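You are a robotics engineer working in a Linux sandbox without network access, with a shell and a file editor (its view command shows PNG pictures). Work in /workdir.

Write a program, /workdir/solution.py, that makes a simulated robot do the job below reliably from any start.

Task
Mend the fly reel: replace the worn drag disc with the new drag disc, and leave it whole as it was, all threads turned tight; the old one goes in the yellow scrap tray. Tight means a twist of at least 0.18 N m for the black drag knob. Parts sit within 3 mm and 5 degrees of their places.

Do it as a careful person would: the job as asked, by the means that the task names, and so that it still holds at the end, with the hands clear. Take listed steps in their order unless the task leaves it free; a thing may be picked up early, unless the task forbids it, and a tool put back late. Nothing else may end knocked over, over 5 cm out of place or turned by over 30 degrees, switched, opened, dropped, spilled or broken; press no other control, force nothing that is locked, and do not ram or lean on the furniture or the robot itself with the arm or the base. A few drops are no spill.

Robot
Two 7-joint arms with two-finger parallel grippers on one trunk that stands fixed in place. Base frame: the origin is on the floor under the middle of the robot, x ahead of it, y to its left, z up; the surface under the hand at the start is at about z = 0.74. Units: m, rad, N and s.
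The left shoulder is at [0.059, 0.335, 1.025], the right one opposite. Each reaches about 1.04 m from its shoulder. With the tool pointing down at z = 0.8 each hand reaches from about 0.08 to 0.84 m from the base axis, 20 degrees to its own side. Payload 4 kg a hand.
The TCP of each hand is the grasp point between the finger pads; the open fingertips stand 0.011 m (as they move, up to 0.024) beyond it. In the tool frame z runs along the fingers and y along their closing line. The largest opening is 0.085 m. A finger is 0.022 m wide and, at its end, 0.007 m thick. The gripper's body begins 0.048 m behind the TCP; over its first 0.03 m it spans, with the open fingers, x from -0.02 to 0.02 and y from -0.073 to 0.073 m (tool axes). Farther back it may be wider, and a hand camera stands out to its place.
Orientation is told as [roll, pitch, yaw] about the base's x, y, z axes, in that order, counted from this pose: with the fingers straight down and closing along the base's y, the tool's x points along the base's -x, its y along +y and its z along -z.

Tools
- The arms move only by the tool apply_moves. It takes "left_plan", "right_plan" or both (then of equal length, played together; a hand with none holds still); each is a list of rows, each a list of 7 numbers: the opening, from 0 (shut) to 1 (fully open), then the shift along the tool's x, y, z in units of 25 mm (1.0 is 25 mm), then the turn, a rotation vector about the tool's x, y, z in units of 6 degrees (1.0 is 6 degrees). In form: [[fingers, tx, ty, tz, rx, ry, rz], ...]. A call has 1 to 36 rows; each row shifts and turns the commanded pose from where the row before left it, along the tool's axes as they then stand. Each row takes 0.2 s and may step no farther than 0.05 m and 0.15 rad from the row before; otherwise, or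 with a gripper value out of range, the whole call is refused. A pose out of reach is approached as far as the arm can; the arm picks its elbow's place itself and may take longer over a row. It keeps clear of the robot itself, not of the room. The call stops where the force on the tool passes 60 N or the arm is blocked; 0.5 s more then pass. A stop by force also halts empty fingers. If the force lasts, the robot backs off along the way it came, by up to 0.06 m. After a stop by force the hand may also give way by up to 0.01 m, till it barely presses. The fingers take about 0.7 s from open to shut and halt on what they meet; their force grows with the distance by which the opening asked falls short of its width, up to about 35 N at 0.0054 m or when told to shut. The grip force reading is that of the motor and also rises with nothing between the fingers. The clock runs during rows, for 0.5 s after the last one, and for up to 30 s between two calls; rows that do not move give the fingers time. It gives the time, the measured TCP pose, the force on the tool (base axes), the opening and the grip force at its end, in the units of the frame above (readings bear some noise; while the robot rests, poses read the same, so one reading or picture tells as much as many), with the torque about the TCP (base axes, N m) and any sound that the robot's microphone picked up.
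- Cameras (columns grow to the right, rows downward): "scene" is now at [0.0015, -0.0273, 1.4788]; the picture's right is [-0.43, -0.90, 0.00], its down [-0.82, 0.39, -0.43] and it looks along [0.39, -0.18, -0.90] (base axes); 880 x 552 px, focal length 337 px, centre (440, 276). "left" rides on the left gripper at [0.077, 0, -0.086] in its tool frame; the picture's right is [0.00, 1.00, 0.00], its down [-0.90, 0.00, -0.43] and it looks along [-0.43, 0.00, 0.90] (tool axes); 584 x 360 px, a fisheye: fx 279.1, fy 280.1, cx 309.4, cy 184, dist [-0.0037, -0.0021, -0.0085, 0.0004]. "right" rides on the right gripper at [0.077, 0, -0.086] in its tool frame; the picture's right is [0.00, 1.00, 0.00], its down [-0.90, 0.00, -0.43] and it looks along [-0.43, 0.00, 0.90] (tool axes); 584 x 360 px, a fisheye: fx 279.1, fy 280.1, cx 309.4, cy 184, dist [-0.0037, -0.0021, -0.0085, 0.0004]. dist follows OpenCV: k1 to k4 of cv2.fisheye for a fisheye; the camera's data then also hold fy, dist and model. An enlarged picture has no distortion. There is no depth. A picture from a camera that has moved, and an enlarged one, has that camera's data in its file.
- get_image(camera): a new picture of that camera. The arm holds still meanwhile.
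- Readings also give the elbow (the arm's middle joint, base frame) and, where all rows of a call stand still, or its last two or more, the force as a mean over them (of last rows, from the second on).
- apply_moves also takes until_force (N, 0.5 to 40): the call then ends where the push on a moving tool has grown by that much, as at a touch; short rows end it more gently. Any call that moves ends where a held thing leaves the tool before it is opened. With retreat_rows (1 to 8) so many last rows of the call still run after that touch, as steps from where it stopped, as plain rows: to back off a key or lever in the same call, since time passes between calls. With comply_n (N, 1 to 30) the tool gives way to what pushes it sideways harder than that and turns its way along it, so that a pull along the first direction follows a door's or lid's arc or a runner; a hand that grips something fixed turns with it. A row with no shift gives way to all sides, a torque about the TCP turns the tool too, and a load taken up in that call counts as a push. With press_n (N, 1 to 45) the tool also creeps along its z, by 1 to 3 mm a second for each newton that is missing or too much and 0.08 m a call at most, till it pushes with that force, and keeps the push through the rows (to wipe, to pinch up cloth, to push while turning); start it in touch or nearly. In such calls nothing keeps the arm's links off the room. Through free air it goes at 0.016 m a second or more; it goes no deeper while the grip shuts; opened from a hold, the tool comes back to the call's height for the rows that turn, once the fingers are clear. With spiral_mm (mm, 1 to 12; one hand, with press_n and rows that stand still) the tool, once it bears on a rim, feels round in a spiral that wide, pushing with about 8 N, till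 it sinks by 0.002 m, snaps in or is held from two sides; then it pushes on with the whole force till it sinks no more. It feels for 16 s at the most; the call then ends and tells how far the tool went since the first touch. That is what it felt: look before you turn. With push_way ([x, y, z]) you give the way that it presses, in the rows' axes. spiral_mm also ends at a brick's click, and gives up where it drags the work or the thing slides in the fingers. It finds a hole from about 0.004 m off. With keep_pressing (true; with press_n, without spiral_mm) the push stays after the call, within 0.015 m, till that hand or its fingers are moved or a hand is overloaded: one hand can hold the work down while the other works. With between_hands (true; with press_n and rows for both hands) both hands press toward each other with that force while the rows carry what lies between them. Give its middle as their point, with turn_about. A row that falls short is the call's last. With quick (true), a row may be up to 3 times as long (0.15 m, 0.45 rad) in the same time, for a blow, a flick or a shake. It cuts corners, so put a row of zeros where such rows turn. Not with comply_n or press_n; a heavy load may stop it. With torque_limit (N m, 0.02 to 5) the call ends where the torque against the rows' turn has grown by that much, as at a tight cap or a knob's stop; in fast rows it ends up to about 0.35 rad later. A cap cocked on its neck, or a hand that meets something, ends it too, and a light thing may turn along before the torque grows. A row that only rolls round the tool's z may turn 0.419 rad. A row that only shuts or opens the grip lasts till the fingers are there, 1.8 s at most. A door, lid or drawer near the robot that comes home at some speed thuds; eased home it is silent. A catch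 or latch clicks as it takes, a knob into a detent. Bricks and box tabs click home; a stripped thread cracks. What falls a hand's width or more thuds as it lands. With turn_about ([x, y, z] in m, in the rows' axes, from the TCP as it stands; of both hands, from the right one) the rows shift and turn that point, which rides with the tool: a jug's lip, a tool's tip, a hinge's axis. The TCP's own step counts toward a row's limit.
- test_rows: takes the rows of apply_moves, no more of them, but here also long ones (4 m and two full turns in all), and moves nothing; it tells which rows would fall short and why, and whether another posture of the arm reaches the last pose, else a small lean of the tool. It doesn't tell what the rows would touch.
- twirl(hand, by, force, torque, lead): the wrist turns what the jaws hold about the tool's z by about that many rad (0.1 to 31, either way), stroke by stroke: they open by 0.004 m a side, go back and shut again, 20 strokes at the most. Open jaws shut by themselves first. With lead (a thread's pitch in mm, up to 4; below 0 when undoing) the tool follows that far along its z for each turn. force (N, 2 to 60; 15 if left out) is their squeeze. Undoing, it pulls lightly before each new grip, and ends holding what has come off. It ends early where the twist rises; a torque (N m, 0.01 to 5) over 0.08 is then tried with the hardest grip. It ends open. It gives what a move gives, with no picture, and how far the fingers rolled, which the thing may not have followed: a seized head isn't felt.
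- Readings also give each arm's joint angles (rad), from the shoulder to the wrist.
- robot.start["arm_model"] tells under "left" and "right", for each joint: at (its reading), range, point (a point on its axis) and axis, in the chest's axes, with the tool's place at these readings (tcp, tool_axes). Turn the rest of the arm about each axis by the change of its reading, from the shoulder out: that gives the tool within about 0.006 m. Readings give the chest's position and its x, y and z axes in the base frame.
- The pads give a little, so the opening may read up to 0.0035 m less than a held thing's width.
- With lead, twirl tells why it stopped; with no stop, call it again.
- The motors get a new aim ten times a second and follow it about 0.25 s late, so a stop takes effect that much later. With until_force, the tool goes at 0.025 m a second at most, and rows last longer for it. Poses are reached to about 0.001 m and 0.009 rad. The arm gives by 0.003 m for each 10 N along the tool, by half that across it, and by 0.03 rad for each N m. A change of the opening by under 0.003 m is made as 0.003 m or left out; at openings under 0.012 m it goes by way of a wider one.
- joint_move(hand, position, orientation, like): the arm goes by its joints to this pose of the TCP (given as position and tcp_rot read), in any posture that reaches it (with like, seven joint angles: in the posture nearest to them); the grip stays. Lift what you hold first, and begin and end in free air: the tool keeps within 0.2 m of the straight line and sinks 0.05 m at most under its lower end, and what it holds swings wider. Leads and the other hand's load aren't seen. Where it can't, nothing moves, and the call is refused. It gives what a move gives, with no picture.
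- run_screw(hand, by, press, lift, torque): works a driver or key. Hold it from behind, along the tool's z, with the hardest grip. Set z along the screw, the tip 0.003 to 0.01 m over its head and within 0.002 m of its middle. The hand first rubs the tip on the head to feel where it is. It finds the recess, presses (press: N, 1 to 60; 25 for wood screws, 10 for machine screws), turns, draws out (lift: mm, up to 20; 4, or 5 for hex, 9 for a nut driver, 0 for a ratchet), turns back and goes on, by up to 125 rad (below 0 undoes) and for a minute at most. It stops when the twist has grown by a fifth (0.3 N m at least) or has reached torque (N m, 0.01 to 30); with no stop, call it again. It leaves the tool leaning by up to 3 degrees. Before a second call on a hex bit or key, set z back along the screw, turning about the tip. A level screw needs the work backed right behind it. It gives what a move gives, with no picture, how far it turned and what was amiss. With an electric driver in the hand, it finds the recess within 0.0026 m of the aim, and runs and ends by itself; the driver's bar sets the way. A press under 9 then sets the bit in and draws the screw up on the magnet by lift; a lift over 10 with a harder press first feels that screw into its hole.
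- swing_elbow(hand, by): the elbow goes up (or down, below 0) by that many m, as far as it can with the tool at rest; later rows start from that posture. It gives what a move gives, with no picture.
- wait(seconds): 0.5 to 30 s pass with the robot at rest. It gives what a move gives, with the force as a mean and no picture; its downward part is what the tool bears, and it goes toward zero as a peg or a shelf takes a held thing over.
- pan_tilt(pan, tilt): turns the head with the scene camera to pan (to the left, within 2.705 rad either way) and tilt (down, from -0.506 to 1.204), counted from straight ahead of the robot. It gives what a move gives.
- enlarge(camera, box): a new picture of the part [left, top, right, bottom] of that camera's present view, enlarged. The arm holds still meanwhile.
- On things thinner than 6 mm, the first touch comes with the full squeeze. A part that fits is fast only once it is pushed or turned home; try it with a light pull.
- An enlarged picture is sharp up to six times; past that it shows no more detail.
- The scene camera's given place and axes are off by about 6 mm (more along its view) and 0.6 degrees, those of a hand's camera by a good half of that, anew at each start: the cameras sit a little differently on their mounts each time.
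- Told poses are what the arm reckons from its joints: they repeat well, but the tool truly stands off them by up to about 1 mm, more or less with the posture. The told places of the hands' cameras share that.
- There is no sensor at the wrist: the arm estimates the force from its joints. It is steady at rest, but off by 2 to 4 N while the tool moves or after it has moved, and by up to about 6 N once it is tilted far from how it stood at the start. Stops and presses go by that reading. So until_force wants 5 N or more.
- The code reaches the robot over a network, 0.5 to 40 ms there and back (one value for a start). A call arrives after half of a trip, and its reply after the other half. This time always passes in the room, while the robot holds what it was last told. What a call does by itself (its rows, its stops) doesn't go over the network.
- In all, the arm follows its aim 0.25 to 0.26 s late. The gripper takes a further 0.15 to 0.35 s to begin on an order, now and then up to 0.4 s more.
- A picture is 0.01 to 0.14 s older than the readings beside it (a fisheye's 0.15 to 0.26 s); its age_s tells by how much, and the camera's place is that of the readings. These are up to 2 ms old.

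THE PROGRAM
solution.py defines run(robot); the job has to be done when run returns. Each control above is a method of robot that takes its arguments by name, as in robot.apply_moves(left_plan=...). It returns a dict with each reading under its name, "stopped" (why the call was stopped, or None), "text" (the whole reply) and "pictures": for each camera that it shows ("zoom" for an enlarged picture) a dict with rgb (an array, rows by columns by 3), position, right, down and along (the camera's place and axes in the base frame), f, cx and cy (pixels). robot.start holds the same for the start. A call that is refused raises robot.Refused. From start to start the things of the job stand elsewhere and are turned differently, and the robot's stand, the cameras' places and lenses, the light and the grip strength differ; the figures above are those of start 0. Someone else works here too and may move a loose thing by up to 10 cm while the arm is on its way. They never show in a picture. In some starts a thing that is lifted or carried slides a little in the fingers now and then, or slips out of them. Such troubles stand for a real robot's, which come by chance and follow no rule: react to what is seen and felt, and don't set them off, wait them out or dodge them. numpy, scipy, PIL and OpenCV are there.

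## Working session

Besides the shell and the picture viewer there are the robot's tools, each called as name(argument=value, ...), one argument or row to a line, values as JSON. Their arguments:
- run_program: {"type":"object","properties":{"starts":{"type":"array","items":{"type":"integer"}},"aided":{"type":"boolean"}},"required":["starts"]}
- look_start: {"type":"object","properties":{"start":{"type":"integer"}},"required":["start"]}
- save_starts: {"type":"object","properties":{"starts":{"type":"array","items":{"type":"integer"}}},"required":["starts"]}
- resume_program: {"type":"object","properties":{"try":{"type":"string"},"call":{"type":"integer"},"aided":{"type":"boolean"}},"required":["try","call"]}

Start 0 reads:
clock: 0.0
left_position: [0.4791, 0.2562, 1.0277]
left_tcp_rot: [0.0, 0.0, 0.0]
left_wrist_force: [0.0, -0.1, 0.0]
left_moment: [0.01, 0.0, -0.01]
left_width: 0.0852
left_grip_force: 0.0
left_joint angles: [-0.141, 0.333, -0.435, 1.548, 0.145, 1.292, 2.831]
left_elbow: [0.1931, 0.3551, 1.4229]
right_position: [0.5112, -0.1843, 1.0025]
right_tcp_rot: [0.0, 0.0, 0.0]
right_wrist_force: [0.1, 0.0, 0.0]
right_moment: [0.01, 0.02, 0.0]
right_width: 0.0852
right_grip_force: 0.1
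right_joint angles: [-0.199, 0.567, -0.855, 1.429, 0.429, 1.337, 2.464]
right_elbow: [0.276, -0.3809, 1.3822]
chest position: [-0.0001, -0.0, 1.0248]
chest axes: [[1.0, 0.0, 0.0], [0.0, 1.0, 0.0], [0.0, 0.0, 1.0]]
head pan, tilt: [-0.443, 1.129]
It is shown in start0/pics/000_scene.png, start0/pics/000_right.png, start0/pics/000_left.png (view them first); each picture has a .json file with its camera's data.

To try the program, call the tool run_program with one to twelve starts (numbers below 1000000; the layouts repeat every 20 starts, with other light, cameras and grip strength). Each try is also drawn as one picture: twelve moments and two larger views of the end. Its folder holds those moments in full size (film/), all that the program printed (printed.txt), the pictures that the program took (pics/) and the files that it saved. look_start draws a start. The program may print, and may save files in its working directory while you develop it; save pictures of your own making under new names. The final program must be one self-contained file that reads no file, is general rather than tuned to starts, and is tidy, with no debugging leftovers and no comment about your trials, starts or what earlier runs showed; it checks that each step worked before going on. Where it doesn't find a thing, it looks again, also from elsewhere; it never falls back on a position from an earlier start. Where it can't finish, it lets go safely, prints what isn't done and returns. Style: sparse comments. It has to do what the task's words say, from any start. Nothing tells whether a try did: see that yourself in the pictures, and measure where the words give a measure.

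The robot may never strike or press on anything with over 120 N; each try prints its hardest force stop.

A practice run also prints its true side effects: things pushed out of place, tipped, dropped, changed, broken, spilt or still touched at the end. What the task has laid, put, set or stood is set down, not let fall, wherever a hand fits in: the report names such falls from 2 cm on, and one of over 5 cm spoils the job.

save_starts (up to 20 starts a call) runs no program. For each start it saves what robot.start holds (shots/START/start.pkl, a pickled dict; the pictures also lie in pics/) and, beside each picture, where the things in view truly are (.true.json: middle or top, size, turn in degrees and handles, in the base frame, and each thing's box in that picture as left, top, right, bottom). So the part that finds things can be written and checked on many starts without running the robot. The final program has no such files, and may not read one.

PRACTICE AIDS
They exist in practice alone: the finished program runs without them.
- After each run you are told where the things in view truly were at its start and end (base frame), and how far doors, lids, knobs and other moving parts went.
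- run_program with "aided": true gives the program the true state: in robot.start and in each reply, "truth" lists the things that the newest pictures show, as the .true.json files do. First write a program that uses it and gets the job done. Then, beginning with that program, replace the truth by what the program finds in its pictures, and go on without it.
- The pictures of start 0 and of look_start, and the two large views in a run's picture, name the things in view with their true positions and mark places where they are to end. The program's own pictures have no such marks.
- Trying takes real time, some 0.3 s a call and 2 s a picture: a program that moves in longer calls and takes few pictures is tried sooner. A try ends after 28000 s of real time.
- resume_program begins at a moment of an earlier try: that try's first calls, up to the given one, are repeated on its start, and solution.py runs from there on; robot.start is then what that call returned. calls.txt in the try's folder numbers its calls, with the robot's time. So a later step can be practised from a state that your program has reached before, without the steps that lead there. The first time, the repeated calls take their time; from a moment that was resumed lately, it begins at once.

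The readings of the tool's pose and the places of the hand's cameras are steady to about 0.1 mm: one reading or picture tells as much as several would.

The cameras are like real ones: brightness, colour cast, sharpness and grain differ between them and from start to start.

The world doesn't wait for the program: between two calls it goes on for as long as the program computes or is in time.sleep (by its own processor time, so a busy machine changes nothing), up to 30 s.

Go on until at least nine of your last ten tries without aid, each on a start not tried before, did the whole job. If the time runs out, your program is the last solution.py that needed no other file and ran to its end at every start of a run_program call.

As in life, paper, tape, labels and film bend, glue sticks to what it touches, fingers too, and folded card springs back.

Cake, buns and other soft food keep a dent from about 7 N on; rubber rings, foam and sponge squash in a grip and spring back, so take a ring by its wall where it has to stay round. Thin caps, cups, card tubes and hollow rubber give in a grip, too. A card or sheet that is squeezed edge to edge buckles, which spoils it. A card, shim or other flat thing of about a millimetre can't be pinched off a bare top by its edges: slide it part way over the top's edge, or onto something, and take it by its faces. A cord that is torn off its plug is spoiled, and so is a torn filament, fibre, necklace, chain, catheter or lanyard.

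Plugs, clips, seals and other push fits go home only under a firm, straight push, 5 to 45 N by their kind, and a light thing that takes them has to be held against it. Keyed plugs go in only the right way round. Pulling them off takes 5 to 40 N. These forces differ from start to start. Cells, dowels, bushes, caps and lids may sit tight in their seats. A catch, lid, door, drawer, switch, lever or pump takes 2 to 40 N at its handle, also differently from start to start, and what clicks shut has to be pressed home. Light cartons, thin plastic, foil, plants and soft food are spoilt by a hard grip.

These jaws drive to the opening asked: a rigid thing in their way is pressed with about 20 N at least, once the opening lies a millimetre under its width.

```bash
cd /workdir; ls -laR . | head -50; cat start0/pics/*.json; nproc; free -g; python3 -V; pip list 2>/dev/null
```

```text
.:
total 16
drwxr-xr-x  4 agent agent 4096 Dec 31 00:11 .
drwxr-xr-x 22 root  root  4096 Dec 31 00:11 ..
drwxr-xr-x  2 agent agent 4096 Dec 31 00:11 pics
drwxr-xr-x  3 agent agent 4096 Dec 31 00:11 start0

./pics:
total 8
drwxr-xr-x 2 agent agent 4096 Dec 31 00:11 .
drwxr-xr-x 4 agent agent 4096 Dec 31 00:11 ..

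./start0:
total 12
drwxr-xr-x 3 agent agent 4096 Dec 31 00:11 .
drwxr-xr-x 4 agent agent 4096 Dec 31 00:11 ..
drwxr-xr-x 2 agent agent 4096 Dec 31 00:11 pics

./start0/pics:
total 1280
drwxr-xr-x 2 agent agent   4096 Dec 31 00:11 .
drwxr-xr-x 3 agent agent   4096 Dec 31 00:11 ..
-rw-r--r-- 1 agent agent    272 Jan  1  1970 000_left.json
-rw-r--r-- 1 agent agent 269344 Jan  1  1970 000_left.png
-rw-r--r-- 1 agent agent    273 Jan  1  1970 000_right.json
-rw-r--r-- 1 agent agent 278946 Jan  1  1970 000_right.png
-rw-r--r-- 1 agent agent    199 Jan  1  1970 000_scene.json
-rw-r--r-- 1 agent agent 736217 Jan  1  1970 000_scene.png
{"position": [0.403, 0.2562, 1.1146], "right": [0.0011, 1.0, 0.0014], "down": [0.9021, -0.0016, 0.4315], "along": [0.4315, 0.0009, -0.9021], "f": 279.1, "cx": 309.4, "cy": 184.0, "fy": 280.1, "dist": [-0.0037, -0.0021, -0.0085, 0.0004], "model": "fisheye", "age_s": 0.246}{"position": [0.4346, -0.1843, 1.0892], "right": [0.001, 1.0, 0.0009], "down": [0.9023, -0.0012, 0.4313], "along": [0.4313, 0.0003, -0.9023], "f": 279.1, "cx": 309.4, "cy": 184.0, "fy": 280.1, "dist": [-0.0037, -0.0021, -0.0085, 0.0004], "model": "fisheye", "age_s": 0.222}{"position": [0.0015, -0.0273, 1.4788], "right": [-0.4283, -0.9037, 0.0], "down": [-0.8169, 0.3871, -0.4275], "along": [0.3863, -0.1831, -0.904], "f": 336.8, "cx": 440.0, "cy": 276.0, "age_s": 0.048}2
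               total        used        free      shared  buff/cache   available
Mem:               3           0           3           0           0           3
Swap:              0           0           0
Python 3.13.15
```

View /workdir/start0/pics/000_scene.png

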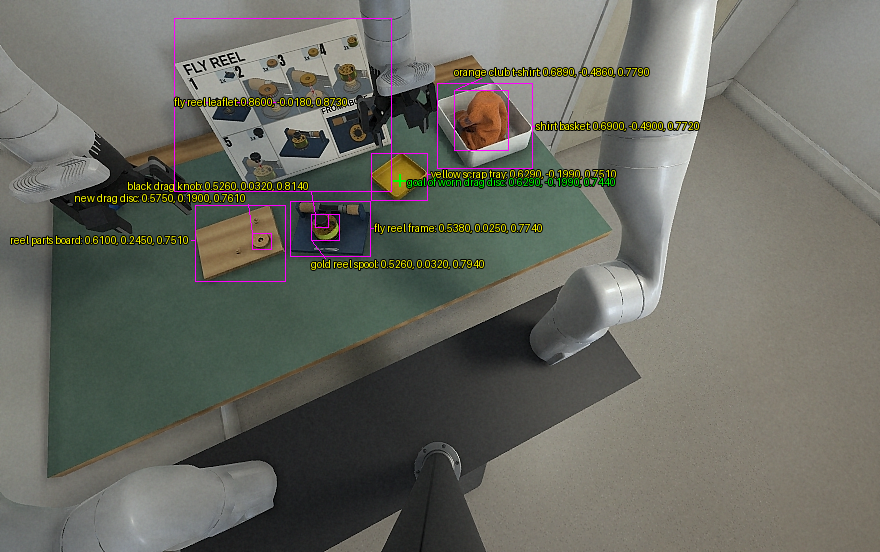

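View /workdir/start0/pics/000_right.png

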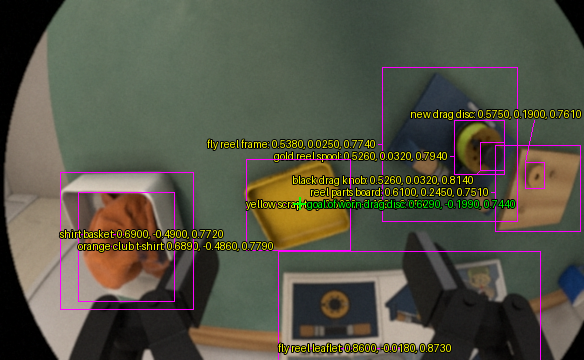

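View /workdir/start0/pics/000_left.png

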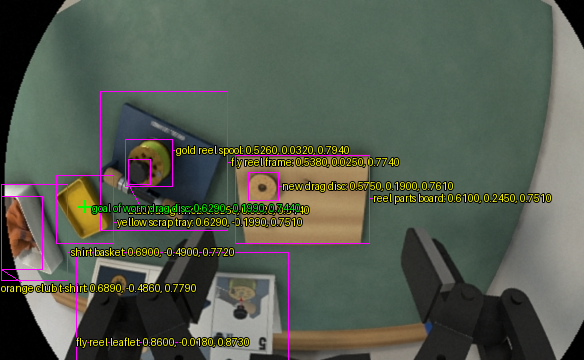

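save_starts(
  starts=[0,1,2,3,4,5,6,7,8,9],
)

```text
shots/0: start.pkl, pics/000_scene.true.json, pics/000_right.true.json, pics/000_left.true.json
shots/1: start.pkl, pics/000_scene.true.json, pics/000_right.true.json, pics/000_left.true.json
shots/2: start.pkl, pics/000_scene.true.json, pics/000_right.true.json, pics/000_left.true.json
shots/3: start.pkl, pics/000_scene.true.json, pics/000_right.true.json, pics/000_left.true.json
shots/4: start.pkl, pics/000_scene.true.json, pics/000_right.true.json, pics/000_left.true.json
shots/5: start.pkl, pics/000_scene.true.json, pics/000_right.true.json, pics/000_left.true.json
shots/6: start.pkl, pics/000_scene.true.json, pics/000_right.true.json, pics/000_left.true.json
shots/7: start.pkl, pics/000_scene.true.json, pics/000_right.true.json, pics/000_left.true.json
shots/8: start.pkl, pics/000_scene.true.json, pics/000_right.true.json, pics/000_left.true.json
shots/9: start.pkl, pics/000_scene.true.json, pics/000_right.true.json, pics/000_left.true.json
```

```bash
cd /workdir; ls -R shots | head -40; cat shots/0/pics/*scene*.true.json 2>/dev/null || find . -name '*.true.json' | head; python3 -c "
import numpy, scipy, cv2, PIL
print(numpy.__version__, scipy.__version__, cv2.__version__, PIL.__version__)"
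```

```text
shots:
0
1
2
3
4
5
6
7
8
9

shots/0:
pics
start.pkl

shots/0/pics:
000_left.json
000_left.png
000_left.true.json
000_right.json
000_right.png
000_right.true.json
000_scene.json
000_scene.png
000_scene.true.json

shots/1:
pics
start.pkl

shots/1/pics:
000_left.json
000_left.png
000_left.true.json
000_right.json
000_right.png
000_right.true.json
000_scene.json
000_scene.png
{"time_s": 0.0, "things": [{"name": "fly reel frame", "centre": [0.538, 0.025, 0.774], "size": [0.18, 0.125, 0.069], "yaw": -118.0, "tilt": 0, "foot_top_z": [0.74, 0.809], "box": [290, 201, 370, 256]}, {"name": "new drag disc", "centre": [0.575, 0.19, 0.761], "size": [0.042, 0.042, 0.009], "yaw": -90.0, "tilt": 0, "foot_top_z": [0.757, 0.766], "box": [252, 233, 271, 249]}, {"name": "gold reel spool", "centre": [0.526, 0.032, 0.794], "size": [0.06, 0.06, 0.035], "yaw": -118.0, "tilt": 0, "foot_top_z": [0.777, 0.812], "box": [311, 214, 339, 240]}, {"name": "black drag knob", "centre": [0.526, 0.032, 0.814], "size": [0.029, 0.029, 0.024], "yaw": -118.0, "tilt": 0, "foot_top_z": [0.802, 0.826], "box": [315, 214, 328, 227]}, {"name": "worn tray", "top": [0.629, -0.199, 0.744], "size": [0.114, 0.104], "yaw": -70.0}, {"name": "yellow scrap tray", "centre": [0.629, -0.199, 0.751], "size": [0.12, 0.11, 0.022], "yaw": -70.0, "tilt": 0, "foot_top_z": [0.74, 0.762], "box": [371, 153, 427, 200]}, {"name": "reel parts board", "centre": [0.61, 0.245, 0.751], "size": [0.19, 0.15, 0.022], "yaw": -90.0, "tilt": 0, "foot_top_z": [0.74, 0.762], "box": [195, 205, 285, 281]}, {"name": "orange club t-shirt", "centre": [0.689, -0.486, 0.779], "corners": [[0.592, -0.524, 0.758], [0.762, -0.562, 0.753], [0.789, -0.446, 0.746], [0.637, -0.398, 0.754]], "top_z": 0.86, "own_corners": [[0.592, -0.502, 0.746], [0.681, -0.519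, 0.746], [0.762, -0.55, 0.745], [0.653, -0.405, 0.745]], "lies_open": 0.21, "neck": [0.788, -0.449, 0.755], "box": [454, 90, 508, 150]}, {"name": "fly reel leaflet", "centre": [0.86, -0.018, 0.873], "size": [0.42, 0.193, 0.265], "yaw": -90.0, "tilt": 0, "foot_top_z": [0.74, 1.005], "box": [174, 18, 391, 191]}, {"name": "shirt basket", "centre": [0.69, -0.49, 0.772], "size": [0.205, 0.225, 0.065], "yaw": -90.0, "tilt": 0, "foot_top_z": [0.74, 0.805], "box": [437, 83, 532, 168]}]}2.3.5 1.16.1 4.12.0 12.3.0
```

```bash
cd /workdir; python3 -c "
import json,glob,pickle
for s in range(10):
    print('---',s)
    seen=set()
    for c in ['scene','left','right']:
        t=json.load(open(f'shots/{s}/pics/000_{c}.true.json'))
        for th in t['things']:
            if th['name'] in seen: continue
            seen.add(th['name'])
            print(c,{k:v for k,v in th.items() if k in('name','centre','top','size','yaw','foot_top_z')})
d=pickle.load(open('shots/0/start.pkl','rb'))
for k,v in d.items():
    if k!='pictures': print(k,repr(v))
for k,v in d['pictures'].items(): print(k,{a:(b if a!='rgb' else b.shape) for a,b in v.items()})
"
python3 -c "
from PIL import Image
W=Image.new('RGB',(1760,552*3))
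for i in range(6):
    W.paste(Image.open(f'/workdir/shots/{i}/pics/000_scene.png'),((i%2)*880,(i//2)*552))
W.save('/tmp/m.png')"
```

```text
--- 0
scene {'name': 'fly reel frame', 'centre': [0.538, 0.025, 0.774], 'size': [0.18, 0.125, 0.069], 'yaw': -118.0, 'foot_top_z': [0.74, 0.809]}
scene {'name': 'new drag disc', 'centre': [0.575, 0.19, 0.761], 'size': [0.042, 0.042, 0.009], 'yaw': -90.0, 'foot_top_z': [0.757, 0.766]}
scene {'name': 'gold reel spool', 'centre': [0.526, 0.032, 0.794], 'size': [0.06, 0.06, 0.035], 'yaw': -118.0, 'foot_top_z': [0.777, 0.812]}
scene {'name': 'black drag knob', 'centre': [0.526, 0.032, 0.814], 'size': [0.029, 0.029, 0.024], 'yaw': -118.0, 'foot_top_z': [0.802, 0.826]}
scene {'name': 'worn tray', 'top': [0.629, -0.199, 0.744], 'size': [0.114, 0.104], 'yaw': -70.0}
scene {'name': 'yellow scrap tray', 'centre': [0.629, -0.199, 0.751], 'size': [0.12, 0.11, 0.022], 'yaw': -70.0, 'foot_top_z': [0.74, 0.762]}
scene {'name': 'reel parts board', 'centre': [0.61, 0.245, 0.751], 'size': [0.19, 0.15, 0.022], 'yaw': -90.0, 'foot_top_z': [0.74, 0.762]}
scene {'name': 'orange club t-shirt', 'centre': [0.689, -0.486, 0.779]}
scene {'name': 'fly reel leaflet', 'centre': [0.86, -0.018, 0.873], 'size': [0.42, 0.193, 0.265], 'yaw': -90.0, 'foot_top_z': [0.74, 1.005]}
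scene {'name': 'shirt basket', 'centre': [0.69, -0.49, 0.772], 'size': [0.205, 0.225, 0.065], 'yaw': -90.0, 'foot_top_z': [0.74, 0.805]}
--- 1
scene {'name': 'fly reel frame', 'centre': [0.569, 0.061, 0.774], 'size': [0.18, 0.125, 0.069], 'yaw': -62.0, 'foot_top_z': [0.74, 0.809]}
scene {'name': 'new drag disc', 'centre': [0.619, 0.244, 0.761], 'size': [0.042, 0.042, 0.009], 'yaw': -100.0, 'foot_top_z': [0.757, 0.766]}
scene {'name': 'gold reel spool', 'centre': [0.557, 0.054, 0.794], 'size': [0.06, 0.06, 0.035], 'yaw': -62.0, 'foot_top_z': [0.777, 0.812]}
scene {'name': 'black drag knob', 'centre': [0.557, 0.054, 0.814], 'size': [0.029, 0.029, 0.024], 'yaw': -62.0, 'foot_top_z': [0.802, 0.826]}
scene {'name': 'worn tray', 'top': [0.692, -0.141, 0.744], 'size': [0.114, 0.104], 'yaw': -81.0}
scene {'name': 'yellow scrap tray', 'centre': [0.692, -0.141, 0.751], 'size': [0.12, 0.11, 0.022], 'yaw': -81.0, 'foot_top_z': [0.74, 0.762]}
scene {'name': 'orange club t-shirt', 'centre': [0.739, -0.436, 0.779]}
scene {'name': 'reel parts board', 'centre': [0.664, 0.292, 0.751], 'size': [0.19, 0.15, 0.022], 'yaw': -100.0, 'foot_top_z': [0.74, 0.762]}
scene {'name': 'shirt basket', 'centre': [0.74, -0.44, 0.772], 'size': [0.205, 0.225, 0.065], 'yaw': -90.0, 'foot_top_z': [0.74, 0.805]}
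--- 2
scene {'name': 'fly reel frame', 'centre': [0.672, 0.136, 0.774], 'size': [0.18, 0.125, 0.069], 'yaw': -96.0, 'foot_top_z': [0.74, 0.809]}
scene {'name': 'new drag disc', 'centre': [0.675, 0.29, 0.761], 'size': [0.042, 0.042, 0.009], 'yaw': -90.0, 'foot_top_z': [0.757, 0.766]}
scene {'name': 'gold reel spool', 'centre': [0.658, 0.138, 0.794], 'size': [0.06, 0.06, 0.035], 'yaw': -96.0, 'foot_top_z': [0.777, 0.812]}
scene {'name': 'black drag knob', 'centre': [0.658, 0.138, 0.814], 'size': [0.029, 0.029, 0.024], 'yaw': -96.0, 'foot_top_z': [0.802, 0.826]}
scene {'name': 'worn tray', 'top': [0.745, -0.088, 0.744], 'size': [0.114, 0.104], 'yaw': -121.0}
scene {'name': 'yellow scrap tray', 'centre': [0.745, -0.088, 0.751], 'size': [0.12, 0.11, 0.022], 'yaw': -121.0, 'foot_top_z': [0.74, 0.762]}
scene {'name': 'reel parts board', 'centre': [0.71, 0.345, 0.751], 'size': [0.19, 0.15, 0.022], 'yaw': -90.0, 'foot_top_z': [0.74, 0.762]}
scene {'name': 'orange club t-shirt', 'centre': [0.789, -0.386, 0.779]}
--- 3
scene {'name': 'fly reel frame', 'centre': [0.551, 0.078, 0.774], 'size': [0.18, 0.125, 0.069], 'yaw': -110.0, 'foot_top_z': [0.74, 0.809]}
scene {'name': 'new drag disc', 'centre': [0.625, 0.24, 0.761], 'size': [0.042, 0.042, 0.009], 'yaw': -90.0, 'foot_top_z': [0.757, 0.766]}
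scene {'name': 'gold reel spool', 'centre': [0.538, 0.082, 0.794], 'size': [0.06, 0.06, 0.035], 'yaw': -110.0, 'foot_top_z': [0.777, 0.812]}
scene {'name': 'black drag knob', 'centre': [0.538, 0.082, 0.814], 'size': [0.029, 0.029, 0.024], 'yaw': -110.0, 'foot_top_z': [0.802, 0.826]}
scene {'name': 'worn tray', 'top': [0.651, -0.13, 0.744], 'size': [0.114, 0.104], 'yaw': -94.0}
scene {'name': 'yellow scrap tray', 'centre': [0.651, -0.13, 0.751], 'size': [0.12, 0.11, 0.022], 'yaw': -94.0, 'foot_top_z': [0.74, 0.762]}
scene {'name': 'reel parts board', 'centre': [0.66, 0.295, 0.751], 'size': [0.19, 0.15, 0.022], 'yaw': -90.0, 'foot_top_z': [0.74, 0.762]}
scene {'name': 'orange club t-shirt', 'centre': [0.739, -0.436, 0.779]}
scene {'name': 'shirt basket', 'centre': [0.74, -0.44, 0.772], 'size': [0.205, 0.225, 0.065], 'yaw': -90.0, 'foot_top_z': [0.74, 0.805]}
--- 4
scene {'name': 'fly reel frame', 'centre': [0.681, -0.021, 0.774], 'size': [0.18, 0.125, 0.069], 'yaw': -80.0, 'foot_top_z': [0.74, 0.809]}
scene {'name': 'new drag disc', 'centre': [0.675, 0.14, 0.761], 'size': [0.042, 0.042, 0.009], 'yaw': -90.0, 'foot_top_z': [0.757, 0.766]}
scene {'name': 'gold reel spool', 'centre': [0.667, -0.023, 0.794], 'size': [0.06, 0.06, 0.035], 'yaw': -80.0, 'foot_top_z': [0.777, 0.812]}
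scene {'name': 'black drag knob', 'centre': [0.667, -0.023, 0.814], 'size': [0.029, 0.029, 0.024], 'yaw': -80.0, 'foot_top_z': [0.802, 0.826]}
scene {'name': 'worn tray', 'top': [0.743, -0.197, 0.744], 'size': [0.114, 0.104], 'yaw': -91.0}
scene {'name': 'yellow scrap tray', 'centre': [0.743, -0.197, 0.751], 'size': [0.12, 0.11, 0.022], 'yaw': -91.0, 'foot_top_z': [0.74, 0.762]}
scene {'name': 'reel parts board', 'centre': [0.71, 0.195, 0.751], 'size': [0.19, 0.15, 0.022], 'yaw': -90.0, 'foot_top_z': [0.74, 0.762]}
--- 5
scene {'name': 'fly reel frame', 'centre': [0.509, 0.069, 0.774], 'size': [0.18, 0.125, 0.069], 'yaw': -60.0, 'foot_top_z': [0.74, 0.809]}
scene {'name': 'new drag disc', 'centre': [0.575, 0.24, 0.761], 'size': [0.042, 0.042, 0.009], 'yaw': -90.0, 'foot_top_z': [0.757, 0.766]}
scene {'name': 'gold reel spool', 'centre': [0.497, 0.062, 0.794], 'size': [0.06, 0.06, 0.035], 'yaw': -60.0, 'foot_top_z': [0.777, 0.812]}
scene {'name': 'black drag knob', 'centre': [0.497, 0.062, 0.814], 'size': [0.029, 0.029, 0.024], 'yaw': -60.0, 'foot_top_z': [0.802, 0.826]}
scene {'name': 'worn tray', 'top': [0.625, -0.154, 0.744], 'size': [0.114, 0.104], 'yaw': -92.0}
scene {'name': 'yellow scrap tray', 'centre': [0.625, -0.154, 0.751], 'size': [0.12, 0.11, 0.022], 'yaw': -92.0, 'foot_top_z': [0.74, 0.762]}
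scene {'name': 'reel parts board', 'centre': [0.61, 0.295, 0.751], 'size': [0.19, 0.15, 0.022], 'yaw': -90.0, 'foot_top_z': [0.74, 0.762]}
scene {'name': 'orange club t-shirt', 'centre': [0.689, -0.436, 0.779]}
scene {'name': 'shirt basket', 'centre': [0.69, -0.44, 0.772], 'size': [0.205, 0.225, 0.065], 'yaw': -90.0, 'foot_top_z': [0.74, 0.805]}
--- 6
scene {'name': 'fly reel frame', 'centre': [0.549, -0.077, 0.774], 'size': [0.18, 0.125, 0.069], 'yaw': -118.0, 'foot_top_z': [0.74, 0.809]}
scene {'name': 'new drag disc', 'centre': [0.576, 0.088, 0.761], 'size': [0.042, 0.042, 0.009], 'yaw': -90.0, 'foot_top_z': [0.757, 0.766]}
scene {'name': 'gold reel spool', 'centre': [0.536, -0.07, 0.794], 'size': [0.06, 0.06, 0.035], 'yaw': -118.0, 'foot_top_z': [0.777, 0.812]}
scene {'name': 'black drag knob', 'centre': [0.536, -0.07, 0.814], 'size': [0.029, 0.029, 0.024], 'yaw': -118.0, 'foot_top_z': [0.802, 0.826]}
scene {'name': 'worn tray', 'top': [0.6, -0.282, 0.744], 'size': [0.114, 0.104], 'yaw': -110.0}
scene {'name': 'reel parts board', 'centre': [0.611, 0.143, 0.751], 'size': [0.19, 0.15, 0.022], 'yaw': -90.0, 'foot_top_z': [0.74, 0.762]}
scene {'name': 'yellow scrap tray', 'centre': [0.6, -0.282, 0.751], 'size': [0.12, 0.11, 0.022], 'yaw': -110.0, 'foot_top_z': [0.74, 0.762]}
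--- 7
scene {'name': 'fly reel frame', 'centre': [0.679, 0.034, 0.774], 'size': [0.18, 0.125, 0.069], 'yaw': -94.0, 'foot_top_z': [0.74, 0.809]}
scene {'name': 'new drag disc', 'centre': [0.643, 0.185, 0.761], 'size': [0.042, 0.042, 0.009], 'yaw': -86.0, 'foot_top_z': [0.757, 0.766]}
scene {'name': 'gold reel spool', 'centre': [0.665, 0.034, 0.794], 'size': [0.06, 0.06, 0.035], 'yaw': -94.0, 'foot_top_z': [0.777, 0.812]}
scene {'name': 'black drag knob', 'centre': [0.665, 0.034, 0.814], 'size': [0.029, 0.029, 0.024], 'yaw': -94.0, 'foot_top_z': [0.802, 0.826]}
scene {'name': 'worn tray', 'top': [0.669, -0.178, 0.744], 'size': [0.114, 0.104], 'yaw': -90.0}
scene {'name': 'yellow scrap tray', 'centre': [0.669, -0.178, 0.751], 'size': [0.12, 0.11, 0.022], 'yaw': -90.0, 'foot_top_z': [0.74, 0.762]}
scene {'name': 'reel parts board', 'centre': [0.674, 0.242, 0.751], 'size': [0.19, 0.15, 0.022], 'yaw': -86.0, 'foot_top_z': [0.74, 0.762]}
--- 8
scene {'name': 'fly reel frame', 'centre': [0.592, 0.08, 0.774], 'size': [0.18, 0.125, 0.069], 'yaw': -96.0, 'foot_top_z': [0.74, 0.809]}
scene {'name': 'new drag disc', 'centre': [0.633, 0.237, 0.761], 'size': [0.042, 0.042, 0.009], 'yaw': -85.0, 'foot_top_z': [0.757, 0.766]}
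scene {'name': 'gold reel spool', 'centre': [0.579, 0.082, 0.794], 'size': [0.06, 0.06, 0.035], 'yaw': -96.0, 'foot_top_z': [0.777, 0.812]}
scene {'name': 'black drag knob', 'centre': [0.579, 0.082, 0.814], 'size': [0.029, 0.029, 0.024], 'yaw': -96.0, 'foot_top_z': [0.802, 0.826]}
scene {'name': 'worn tray', 'top': [0.677, -0.107, 0.744], 'size': [0.114, 0.104], 'yaw': -78.0}
scene {'name': 'yellow scrap tray', 'centre': [0.677, -0.107, 0.751], 'size': [0.12, 0.11, 0.022], 'yaw': -78.0, 'foot_top_z': [0.74, 0.762]}
scene {'name': 'reel parts board', 'centre': [0.663, 0.294, 0.751], 'size': [0.19, 0.15, 0.022], 'yaw': -85.0, 'foot_top_z': [0.74, 0.762]}
--- 9
scene {'name': 'fly reel frame', 'centre': [0.561, -0.05, 0.774], 'size': [0.18, 0.125, 0.069], 'yaw': -83.0, 'foot_top_z': [0.74, 0.809]}
scene {'name': 'new drag disc', 'centre': [0.576, 0.134, 0.761], 'size': [0.042, 0.042, 0.009], 'yaw': -90.0, 'foot_top_z': [0.757, 0.766]}
scene {'name': 'gold reel spool', 'centre': [0.548, -0.052, 0.794], 'size': [0.06, 0.06, 0.035], 'yaw': -83.0, 'foot_top_z': [0.777, 0.812]}
scene {'name': 'black drag knob', 'centre': [0.548, -0.052, 0.814], 'size': [0.029, 0.029, 0.024], 'yaw': -83.0, 'foot_top_z': [0.802, 0.826]}
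scene {'name': 'worn tray', 'top': [0.651, -0.252, 0.744], 'size': [0.114, 0.104], 'yaw': -107.0}
scene {'name': 'reel parts board', 'centre': [0.611, 0.189, 0.751], 'size': [0.19, 0.15, 0.022], 'yaw': -90.0, 'foot_top_z': [0.74, 0.762]}
scene {'name': 'yellow scrap tray', 'centre': [0.651, -0.252, 0.751], 'size': [0.12, 0.11, 0.022], 'yaw': -107.0, 'foot_top_z': [0.74, 0.762]}
scene {'name': 'fly reel leaflet', 'centre': [0.848, 0.036, 0.873], 'size': [0.42, 0.193, 0.265], 'yaw': -86.0, 'foot_top_z': [0.74, 1.005]}
scene {'name': 'orange club t-shirt', 'centre': [0.689, -0.536, 0.779]}
scene {'name': 'shirt basket', 'centre': [0.69, -0.54, 0.772], 'size': [0.205, 0.225, 0.065], 'yaw': -90.0, 'foot_top_z': [0.74, 0.805]}
stopped None
text 'clock: 0.0\nleft_position: [0.4791, 0.2562, 1.0277]\nleft_tcp_rot: [0.0, 0.0, 0.0]\nleft_wrist_force: [0.0, -0.1, 0.0]\nleft_moment: [0.01, 0.0, -0.01]\nleft_width: 0.0852\nleft_grip_force: 0.0\nleft_joint angles: [-0.141, 0.333, -0.435, 1.548, 0.145, 1.292, 2.831]\nleft_elbow: [0.1931, 0.3551, 1.4229]\nright_position: [0.5112, -0.1843, 1.0025]\nright_tcp_rot: [0.0, 0.0, 0.0]\nright_wrist_force: [0.1, 0.0, 0.0]\nright_moment: [0.01, 0.02, 0.0]\nright_width: 0.0852\nright_grip_force: 0.1\nright_joint angles: [-0.199, 0.567, -0.855, 1.429, 0.429, 1.337, 2.464]\nright_elbow: [0.276, -0.3809, 1.3822]\nchest position: [-0.0001, -0.0, 1.0248]\nchest axes: [[1.0, 0.0, 0.0], [0.0, 1.0, 0.0], [0.0, 0.0, 1.0]]\nhead pan, tilt: [-0.443, 1.129]'
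clock 0.0
left_position [0.4791, 0.2562, 1.0277]
left_tcp_rot [0.0, 0.0, 0.0]
left_wrist_force [0.0, -0.1, 0.0]
left_moment [0.01, 0.0, -0.01]
left_width 0.0852
left_grip_force 0.0
left_joint angles [-0.141, 0.333, -0.435, 1.548, 0.145, 1.292, 2.831]
left_elbow [0.1931, 0.3551, 1.4229]
right_position [0.5112, -0.1843, 1.0025]
right_tcp_rot [0.0, 0.0, 0.0]
right_wrist_force [0.1, 0.0, 0.0]
right_moment [0.01, 0.02, 0.0]
right_width 0.0852
right_grip_force 0.1
right_joint angles [-0.199, 0.567, -0.855, 1.429, 0.429, 1.337, 2.464]
right_elbow [0.276, -0.3809, 1.3822]
chest position [-0.0001, -0.0, 1.0248]
chest axes [[1.0, 0.0, 0.0], [0.0, 1.0, 0.0], [0.0, 0.0, 1.0]]
head pan, tilt [-0.443, 1.129]
arm_model {'left': {'at': [-0.1412, 0.33423, -0.43389, 1.54793, 0.14469, 1.29154, 2.83057], 'range': [[-3.05433, 3.05433], [-2.19911, 2.19911], [-3.05433, 3.05433], [0.03491, 2.53073], [-3.05433, 3.05433], [-2.04204, 2.04204], [-3.05433, 3.05433]], 'point': [[0.06, 0.33, -0.1284], [0.0592, 0.3353, 0.0], [0.1267, 0.3513, 0.1987], [0.1933, 0.355, 0.3984], [0.3823, 0.2875, 0.3417], [0.4792, 0.2562, 0.3125], [0.4791, 0.2561, 0.145]], 'axis': [[0.0, 0.0, -1.0], [-0.1407, 0.9901, 0.0], [0.3248, 0.0462, 0.9447], [0.2655, 0.9542, -0.1379], [0.915, -0.2945, -0.2759], [0.3065, 0.9519, 0.0007], [0.0, 0.0007, -1.0]], 'slides': [False, False, False, False, False, False, False], 'tcp': [0.4791, 0.2562, 0.003], 'tool_axes': [[-1.0, 0.0006, 0.0], [0.0006, 1.0, 0.0007], [0.0, 0.0007, -1.0]]}, 'right': {'at': [-0.19879, 0.56776, -0.85539, 1.42995, 0.43022, 1.33779, 2.46388], 'range': [[-3.05433, 3.05433], [-2.19911, 2.19911], [-3.05433, 3.05433], [0.03491, 2.53073], [-3.05433, 3.05433], [-2.04204, 2.04204], [-3.05433, 3.05433]], 'point': [[0.06, -0.33, -0.1284], [0.0589, -0.3353, 0.0], [0.1686, -0.3639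, 0.1774], [0.2764, -0.3813, 0.3573], [0.4312, -0.2493, 0.3118], [0.5115, -0.1846, 0.2873], [0.5113, -0.1844, 0.1198]], 'axis': [[0.0, 0.0, 1.0], [0.1974, 0.9803, 0.0], [-0.5272, 0.1062, -0.8431], [-0.4944, 0.7686, 0.406], [-0.7583, -0.6097, 0.231], [-0.6266, 0.7794, 0.0002], [0.0002, -0.0002, 1.0]], 'slides': [False, False, False, False, False, False, False], 'tcp': [0.5113, -0.1844, -0.0222], 'tool_axes': [[-1.0, 0.0005, 0.0002], [0.0005, 1.0, 0.0002], [-0.0002, 0.0002, -1.0]]}}
scene {'position': array([ 0.0015, -0.0273,  1.4788]), 'right': array([-0.4283, -0.9037,  0.    ]), 'down': array([-0.8169,  0.3871, -0.4275]), 'along': array([ 0.3863, -0.1831, -0.904 ]), 'f': 336.8, 'cx': 440.0, 'cy': 276.0, 'age_s': 0.048, 'rgb': (552, 880, 3)}
right {'position': array([ 0.4346, -0.1843,  1.0892]), 'right': array([1.e-03, 1.e+00, 9.e-04]), 'down': array([ 0.9023, -0.0012,  0.4313]), 'along': array([ 4.313e-01,  3.000e-04, -9.023e-01]), 'f': 279.1, 'cx': 309.4, 'cy': 184.0, 'fy': 280.1, 'dist': array([-0.0037, -0.0021, -0.0085,  0.0004]), 'model': 'fisheye', 'age_s': 0.222, 'rgb': (360, 584, 3)}
left {'position': array([0.403 , 0.2562, 1.1146]), 'right': array([0.0011, 1.    , 0.0014]), 'down': array([ 0.9021, -0.0016,  0.4315]), 'along': array([ 4.315e-01,  9.000e-04, -9.021e-01]), 'f': 279.1, 'cx': 309.4, 'cy': 184.0, 'fy': 280.1, 'dist': array([-0.0037, -0.0021, -0.0085,  0.0004]), 'model': 'fisheye', 'age_s': 0.246, 'rgb': (360, 584, 3)}
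```

View /tmp/m.png

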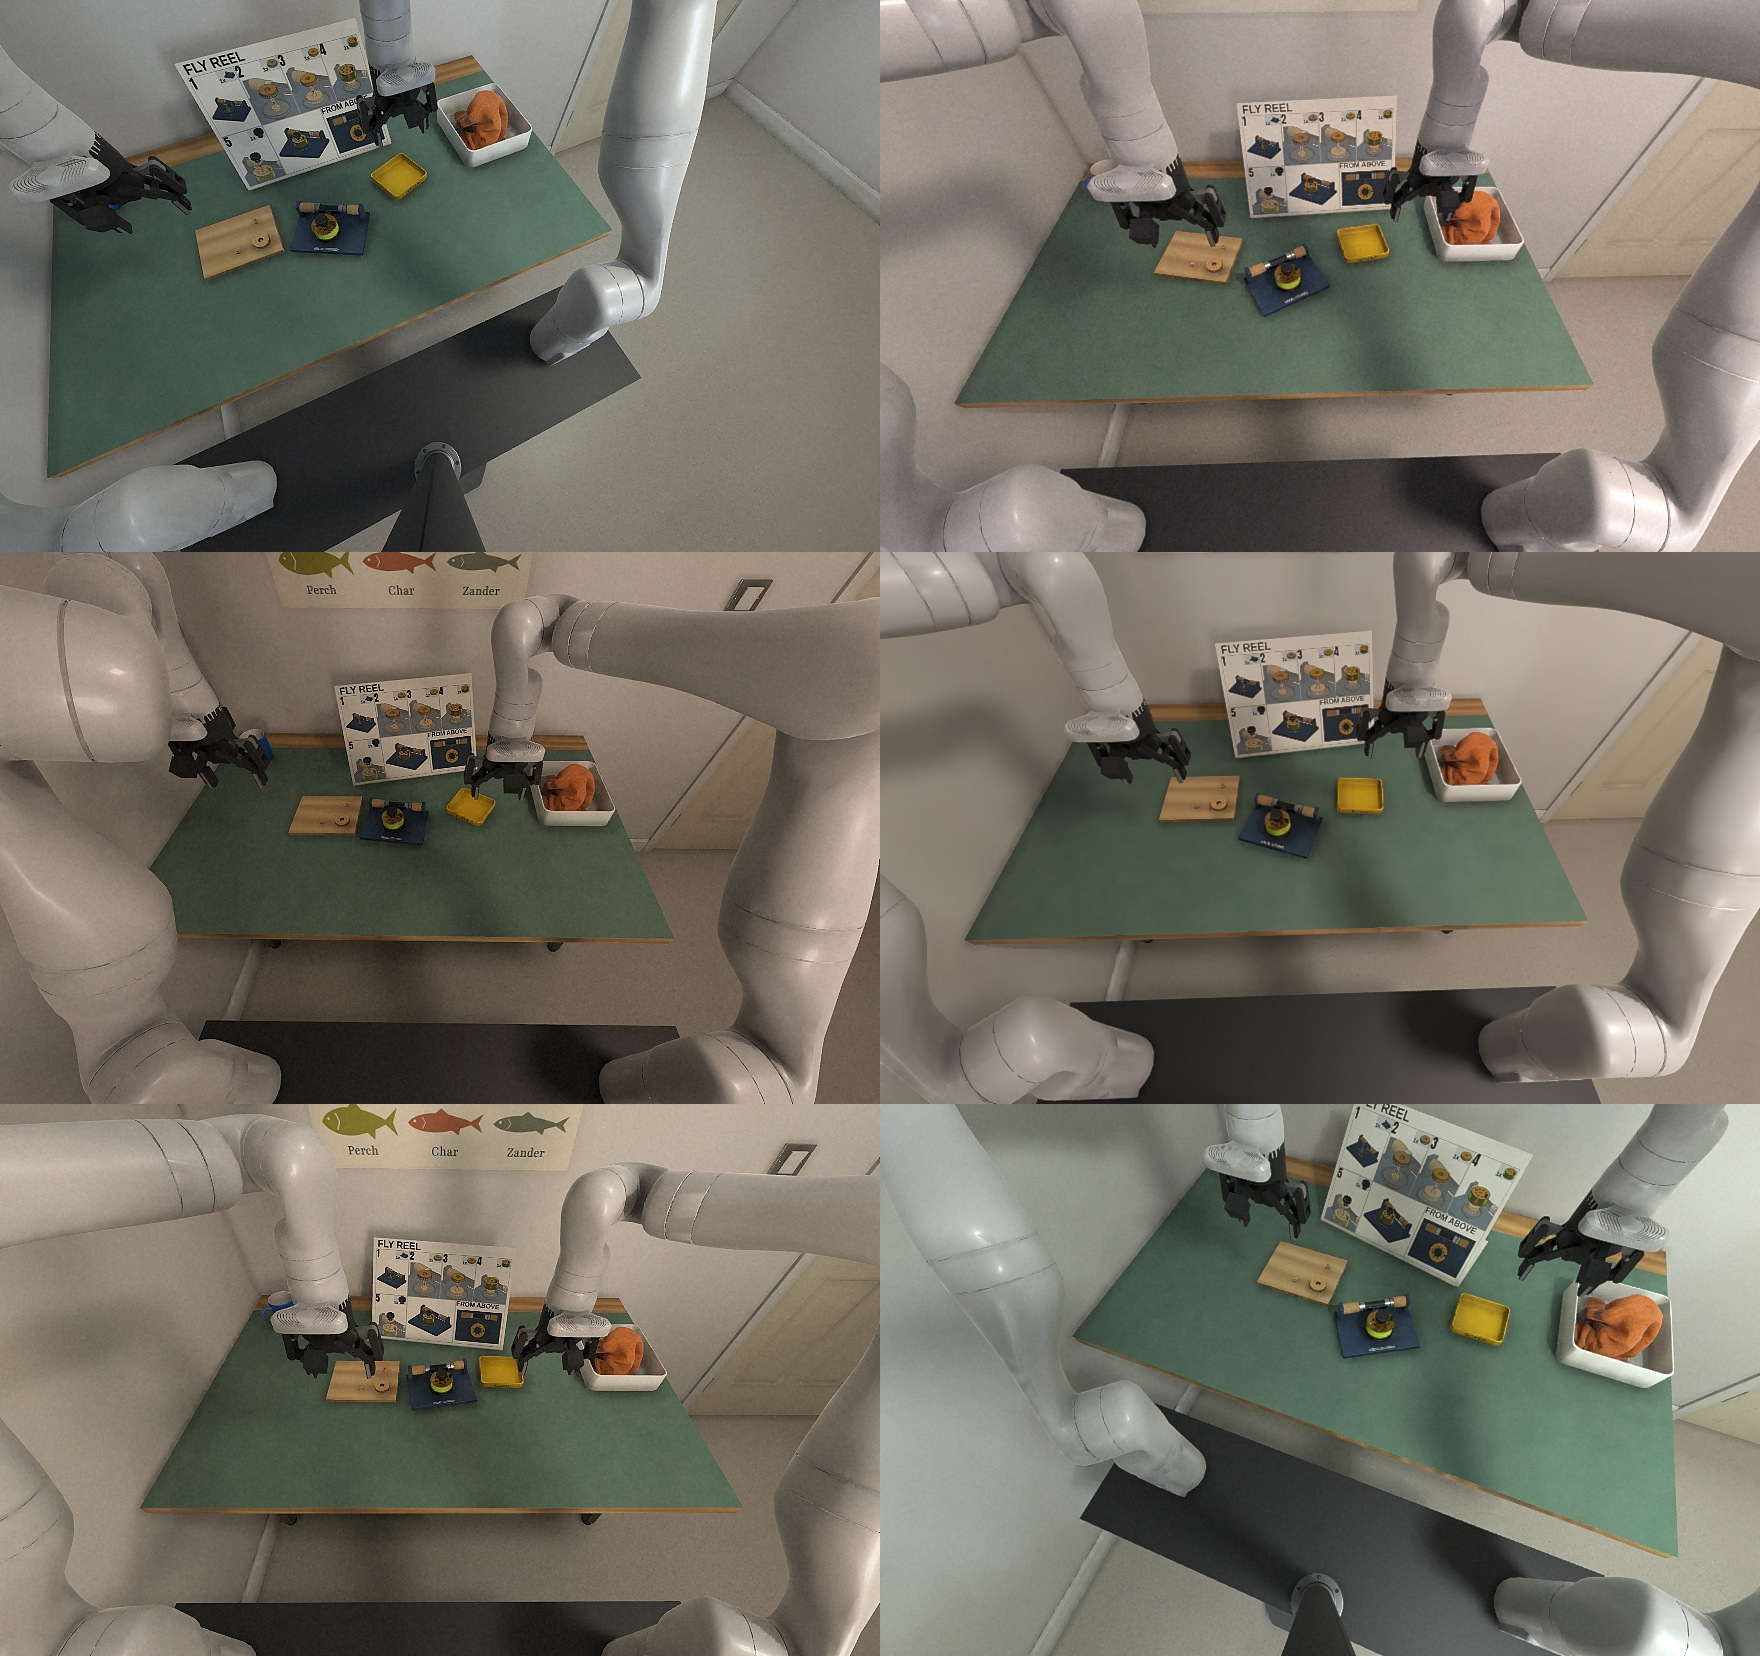

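```bash
cd /workdir; cat > solution.py <<'EOF'
import numpy as np
def run(robot):
    robot.pan_tilt(pan=0.0, tilt=0.8)
    r = robot.get_image(camera="scene")
    p = r["pictures"]["scene"]
    def proj(X):
        d = np.array(X)-p["position"]
        return p["cx"]+p["f"]*d@p["right"]/(d@p["along"]), p["cy"]+p["f"]*d@p["down"]/(d@p["along"])
    for X,h in (([0.86,-0.018,0.873],100),([0.88,0.08,0.93],50),([0.88,-0.11,0.93],50),([0.83,0.08,0.81],50),([0.83,-0.11,0.81],50),([0.53,0.03,0.79],45),([0.61,0.245,0.75],55)):
        u,v = proj(X)
        z = robot.enlarge(camera="scene", box=[int(u-h),int(v-h*0.7),int(u+h),int(v+h*0.7)])
        print(z["text"], {k:(v if k!='rgb' else v.shape) for k,v in z["pictures"]["zoom"].items()})
EOF
```

```text
(no output)
```

run_program(
  starts=[0],
  aided=true,
)

```text
start 0: the program ran to its end; ended at 2 s after 9 calls; force stops 0; side effects: none; picture: runs/002_start0/film.png
truly, at the start (base frame, m): fly reel frame middle [0.538, 0.025, 0.774], turned -118.0 degrees; new drag disc middle [0.575, 0.19, 0.761], turned -90.0 degrees; gold reel spool middle [0.526, 0.032, 0.794], turned -118.0 degrees; black drag knob middle [0.526, 0.032, 0.814], turned -118.0 degrees; worn tray top [0.629, -0.199, 0.744], turned -70.0 degrees; yellow scrap tray middle [0.629, -0.199, 0.751], turned -70.0 degrees; reel parts board middle [0.61, 0.245, 0.751], turned -90.0 degrees; orange club t-shirt middle [0.689, -0.486, 0.779], its own corners (two of the hem, then the upper outer ends) [[0.592, -0.502, 0.746], [0.681, -0.519, 0.746], [0.762, -0.55, 0.745], [0.653, -0.405, 0.745]], the middle of its top edge [0.788, -0.449, 0.755], 21% lying open; fly reel leaflet middle [0.86, -0.018, 0.873], turned -90.0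 degrees; shirt basket middle [0.69, -0.49, 0.772], turned -90.0 degrees
truly, at the end (base frame, m): fly reel frame middle [0.538, 0.025, 0.774], turned -118.0 degrees; new drag disc middle [0.575, 0.19, 0.761], turned -90.0 degrees; gold reel spool middle [0.526, 0.032, 0.794], turned -118.0 degrees; black drag knob middle [0.526, 0.032, 0.814], turned -118.0 degrees; worn tray top [0.629, -0.199, 0.744], turned -70.0 degrees; yellow scrap tray middle [0.629, -0.199, 0.751], turned -70.0 degrees; reel parts board middle [0.61, 0.245, 0.751], turned -90.0 degrees; orange club t-shirt middle [0.689, -0.486, 0.779], its own corners (two of the hem, then the upper outer ends) [[0.592, -0.502, 0.746], [0.681, -0.519, 0.746], [0.762, -0.55, 0.745], [0.653, -0.405, 0.745]], the middle of its top edge [0.788, -0.449, 0.755], 21% lying open; fly reel leaflet middle [0.86, -0.018, 0.873], turned -90.0 degrees; shirt basket middle [0.69, -0.49, 0.772], turned -90.0 degrees
3.94 times; it has an f, cx and cy of its own {'position': array([0.0288, 0.    , 1.5035]), 'right': array([ 8.e-04, -1.e+00,  0.e+00]), 'down': array([-7.166e-01, -6.000e-04, -6.975e-01]), 'along': array([ 6.975e-01,  5.000e-04, -7.166e-01]), 'f': 1327.9, 'cx': 416.3, 'cy': 477.1, 'age_s': 0.042, 'rgb': (552, 880, 3)}
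7.89 times; it has an f, cx and cy of its own {'position': array([0.0288, 0.    , 1.5035]), 'right': array([ 8.e-04, -1.e+00,  0.e+00]), 'down': array([-7.166e-01, -6.000e-04, -6.975e-01]), 'along': array([ 6.975e-01,  6.000e-04, -7.166e-01]), 'f': 2655.7, 'cx': 652.9, 'cy': 835.9, 'age_s': 0.039, 'rgb': (552, 880, 3)}
7.89 times; it has an f, cx and cy of its own {'position': array([0.0288, 0.    , 1.5035]), 'right': array([ 8.e-04, -1.e+00,  0.e+00]), 'down': array([-7.166e-01, -6.000e-04, -6.975e-01]), 'along': array([ 6.975e-01,  6.000e-04, -7.166e-01]), 'f': 2655.7, 'cx': 148.2, 'cy': 835.9, 'age_s': 0.036, 'rgb': (552, 880, 3)}
7.89 times; it has an f, cx and cy of its own {'position': array([0.0288, 0.    , 1.5035]), 'right': array([ 8.e-04, -1.e+00,  0.e+00]), 'down': array([-7.165e-01, -6.000e-04, -6.975e-01]), 'along': array([ 6.975e-01,  6.000e-04, -7.165e-01]), 'f': 2655.7, 'cx': 645.0, 'cy': 504.7, 'age_s': 0.033, 'rgb': (552, 880, 3)}
7.89 times; it has an f, cx and cy of its own {'position': array([0.0288, 0.    , 1.5035]), 'right': array([ 8.e-04, -1.e+00,  0.e+00]), 'down': array([-7.165e-01, -6.000e-04, -6.975e-01]), 'along': array([ 6.975e-01,  6.000e-04, -7.165e-01]), 'f': 2655.7, 'cx': 164.0, 'cy': 504.7, 'age_s': 0.053, 'rgb': (552, 880, 3)}
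8.76 times; it has an f, cx and cy of its own {'position': array([0.0288, 0.    , 1.5035]), 'right': array([ 8.e-04, -1.e+00,  0.e+00]), 'down': array([-7.165e-01, -6.000e-04, -6.975e-01]), 'along': array([ 6.975e-01,  6.000e-04, -7.165e-01]), 'f': 2950.8, 'cx': 545.1, 'cy': -192.8, 'age_s': 0.049, 'rgb': (552, 880, 3)}
7.17 times; it has an f, cx and cy of its own {'position': array([0.0288, 0.    , 1.5035]), 'right': array([ 9.e-04, -1.e+00,  0.e+00]), 'down': array([-7.165e-01, -6.000e-04, -6.975e-01]), 'along': array([ 6.975e-01,  6.000e-04, -7.165e-01]), 'f': 2414.3, 'cx': 1070.9, 'cy': 0.0, 'age_s': 0.046, 'rgb': (552, 880, 3)}
```

```bash
cd /workdir; ls -R runs/002_start0; cat runs/002_start0/calls.txt; python3 -c "
from PIL import Image
import glob
fs=sorted(glob.glob('runs/002_start0/pics/*zoom*.png'))
print(fs)
W=Image.new('RGB',(1760,552*3))
for i,f in enumerate(fs[1:]):
    W.paste(Image.open(f),((i%2)*880,(i//2)*552))
W.save('/tmp/m.png')"
```

```text
runs/002_start0:
calls.txt
film
film.png
pics
printed.txt
solution.py

runs/002_start0/film:
00_0s.png
01_0s.png
02_0s.png
03_1s.png
04_1s.png
05_1s.png
06_1s.png
07_1s.png
08_1s.png
09_2s.png
10_2s.png
11_2s.png

runs/002_start0/pics:
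000_left.json
000_left.png
000_right.json
000_right.png
000_scene.json
000_scene.png
002_scene.json
002_scene.png
003_zoom.json
003_zoom.png
004_zoom.json
004_zoom.png
005_zoom.json
005_zoom.png
006_zoom.json
006_zoom.png
007_zoom.json
007_zoom.png
008_zoom.json
008_zoom.png
009_zoom.json
009_zoom.png
1 1.4 s pan_tilt
2 1.4 s get_image
3 1.4 s enlarge
4 1.4 s enlarge
5 1.4 s enlarge
6 1.5 s enlarge
7 1.5 s enlarge
8 1.5 s enlarge
9 1.6 s enlarge
['runs/002_start0/pics/003_zoom.png', 'runs/002_start0/pics/004_zoom.png', 'runs/002_start0/pics/005_zoom.png', 'runs/002_start0/pics/006_zoom.png', 'runs/002_start0/pics/007_zoom.png', 'runs/002_start0/pics/008_zoom.png', 'runs/002_start0/pics/009_zoom.png']
```

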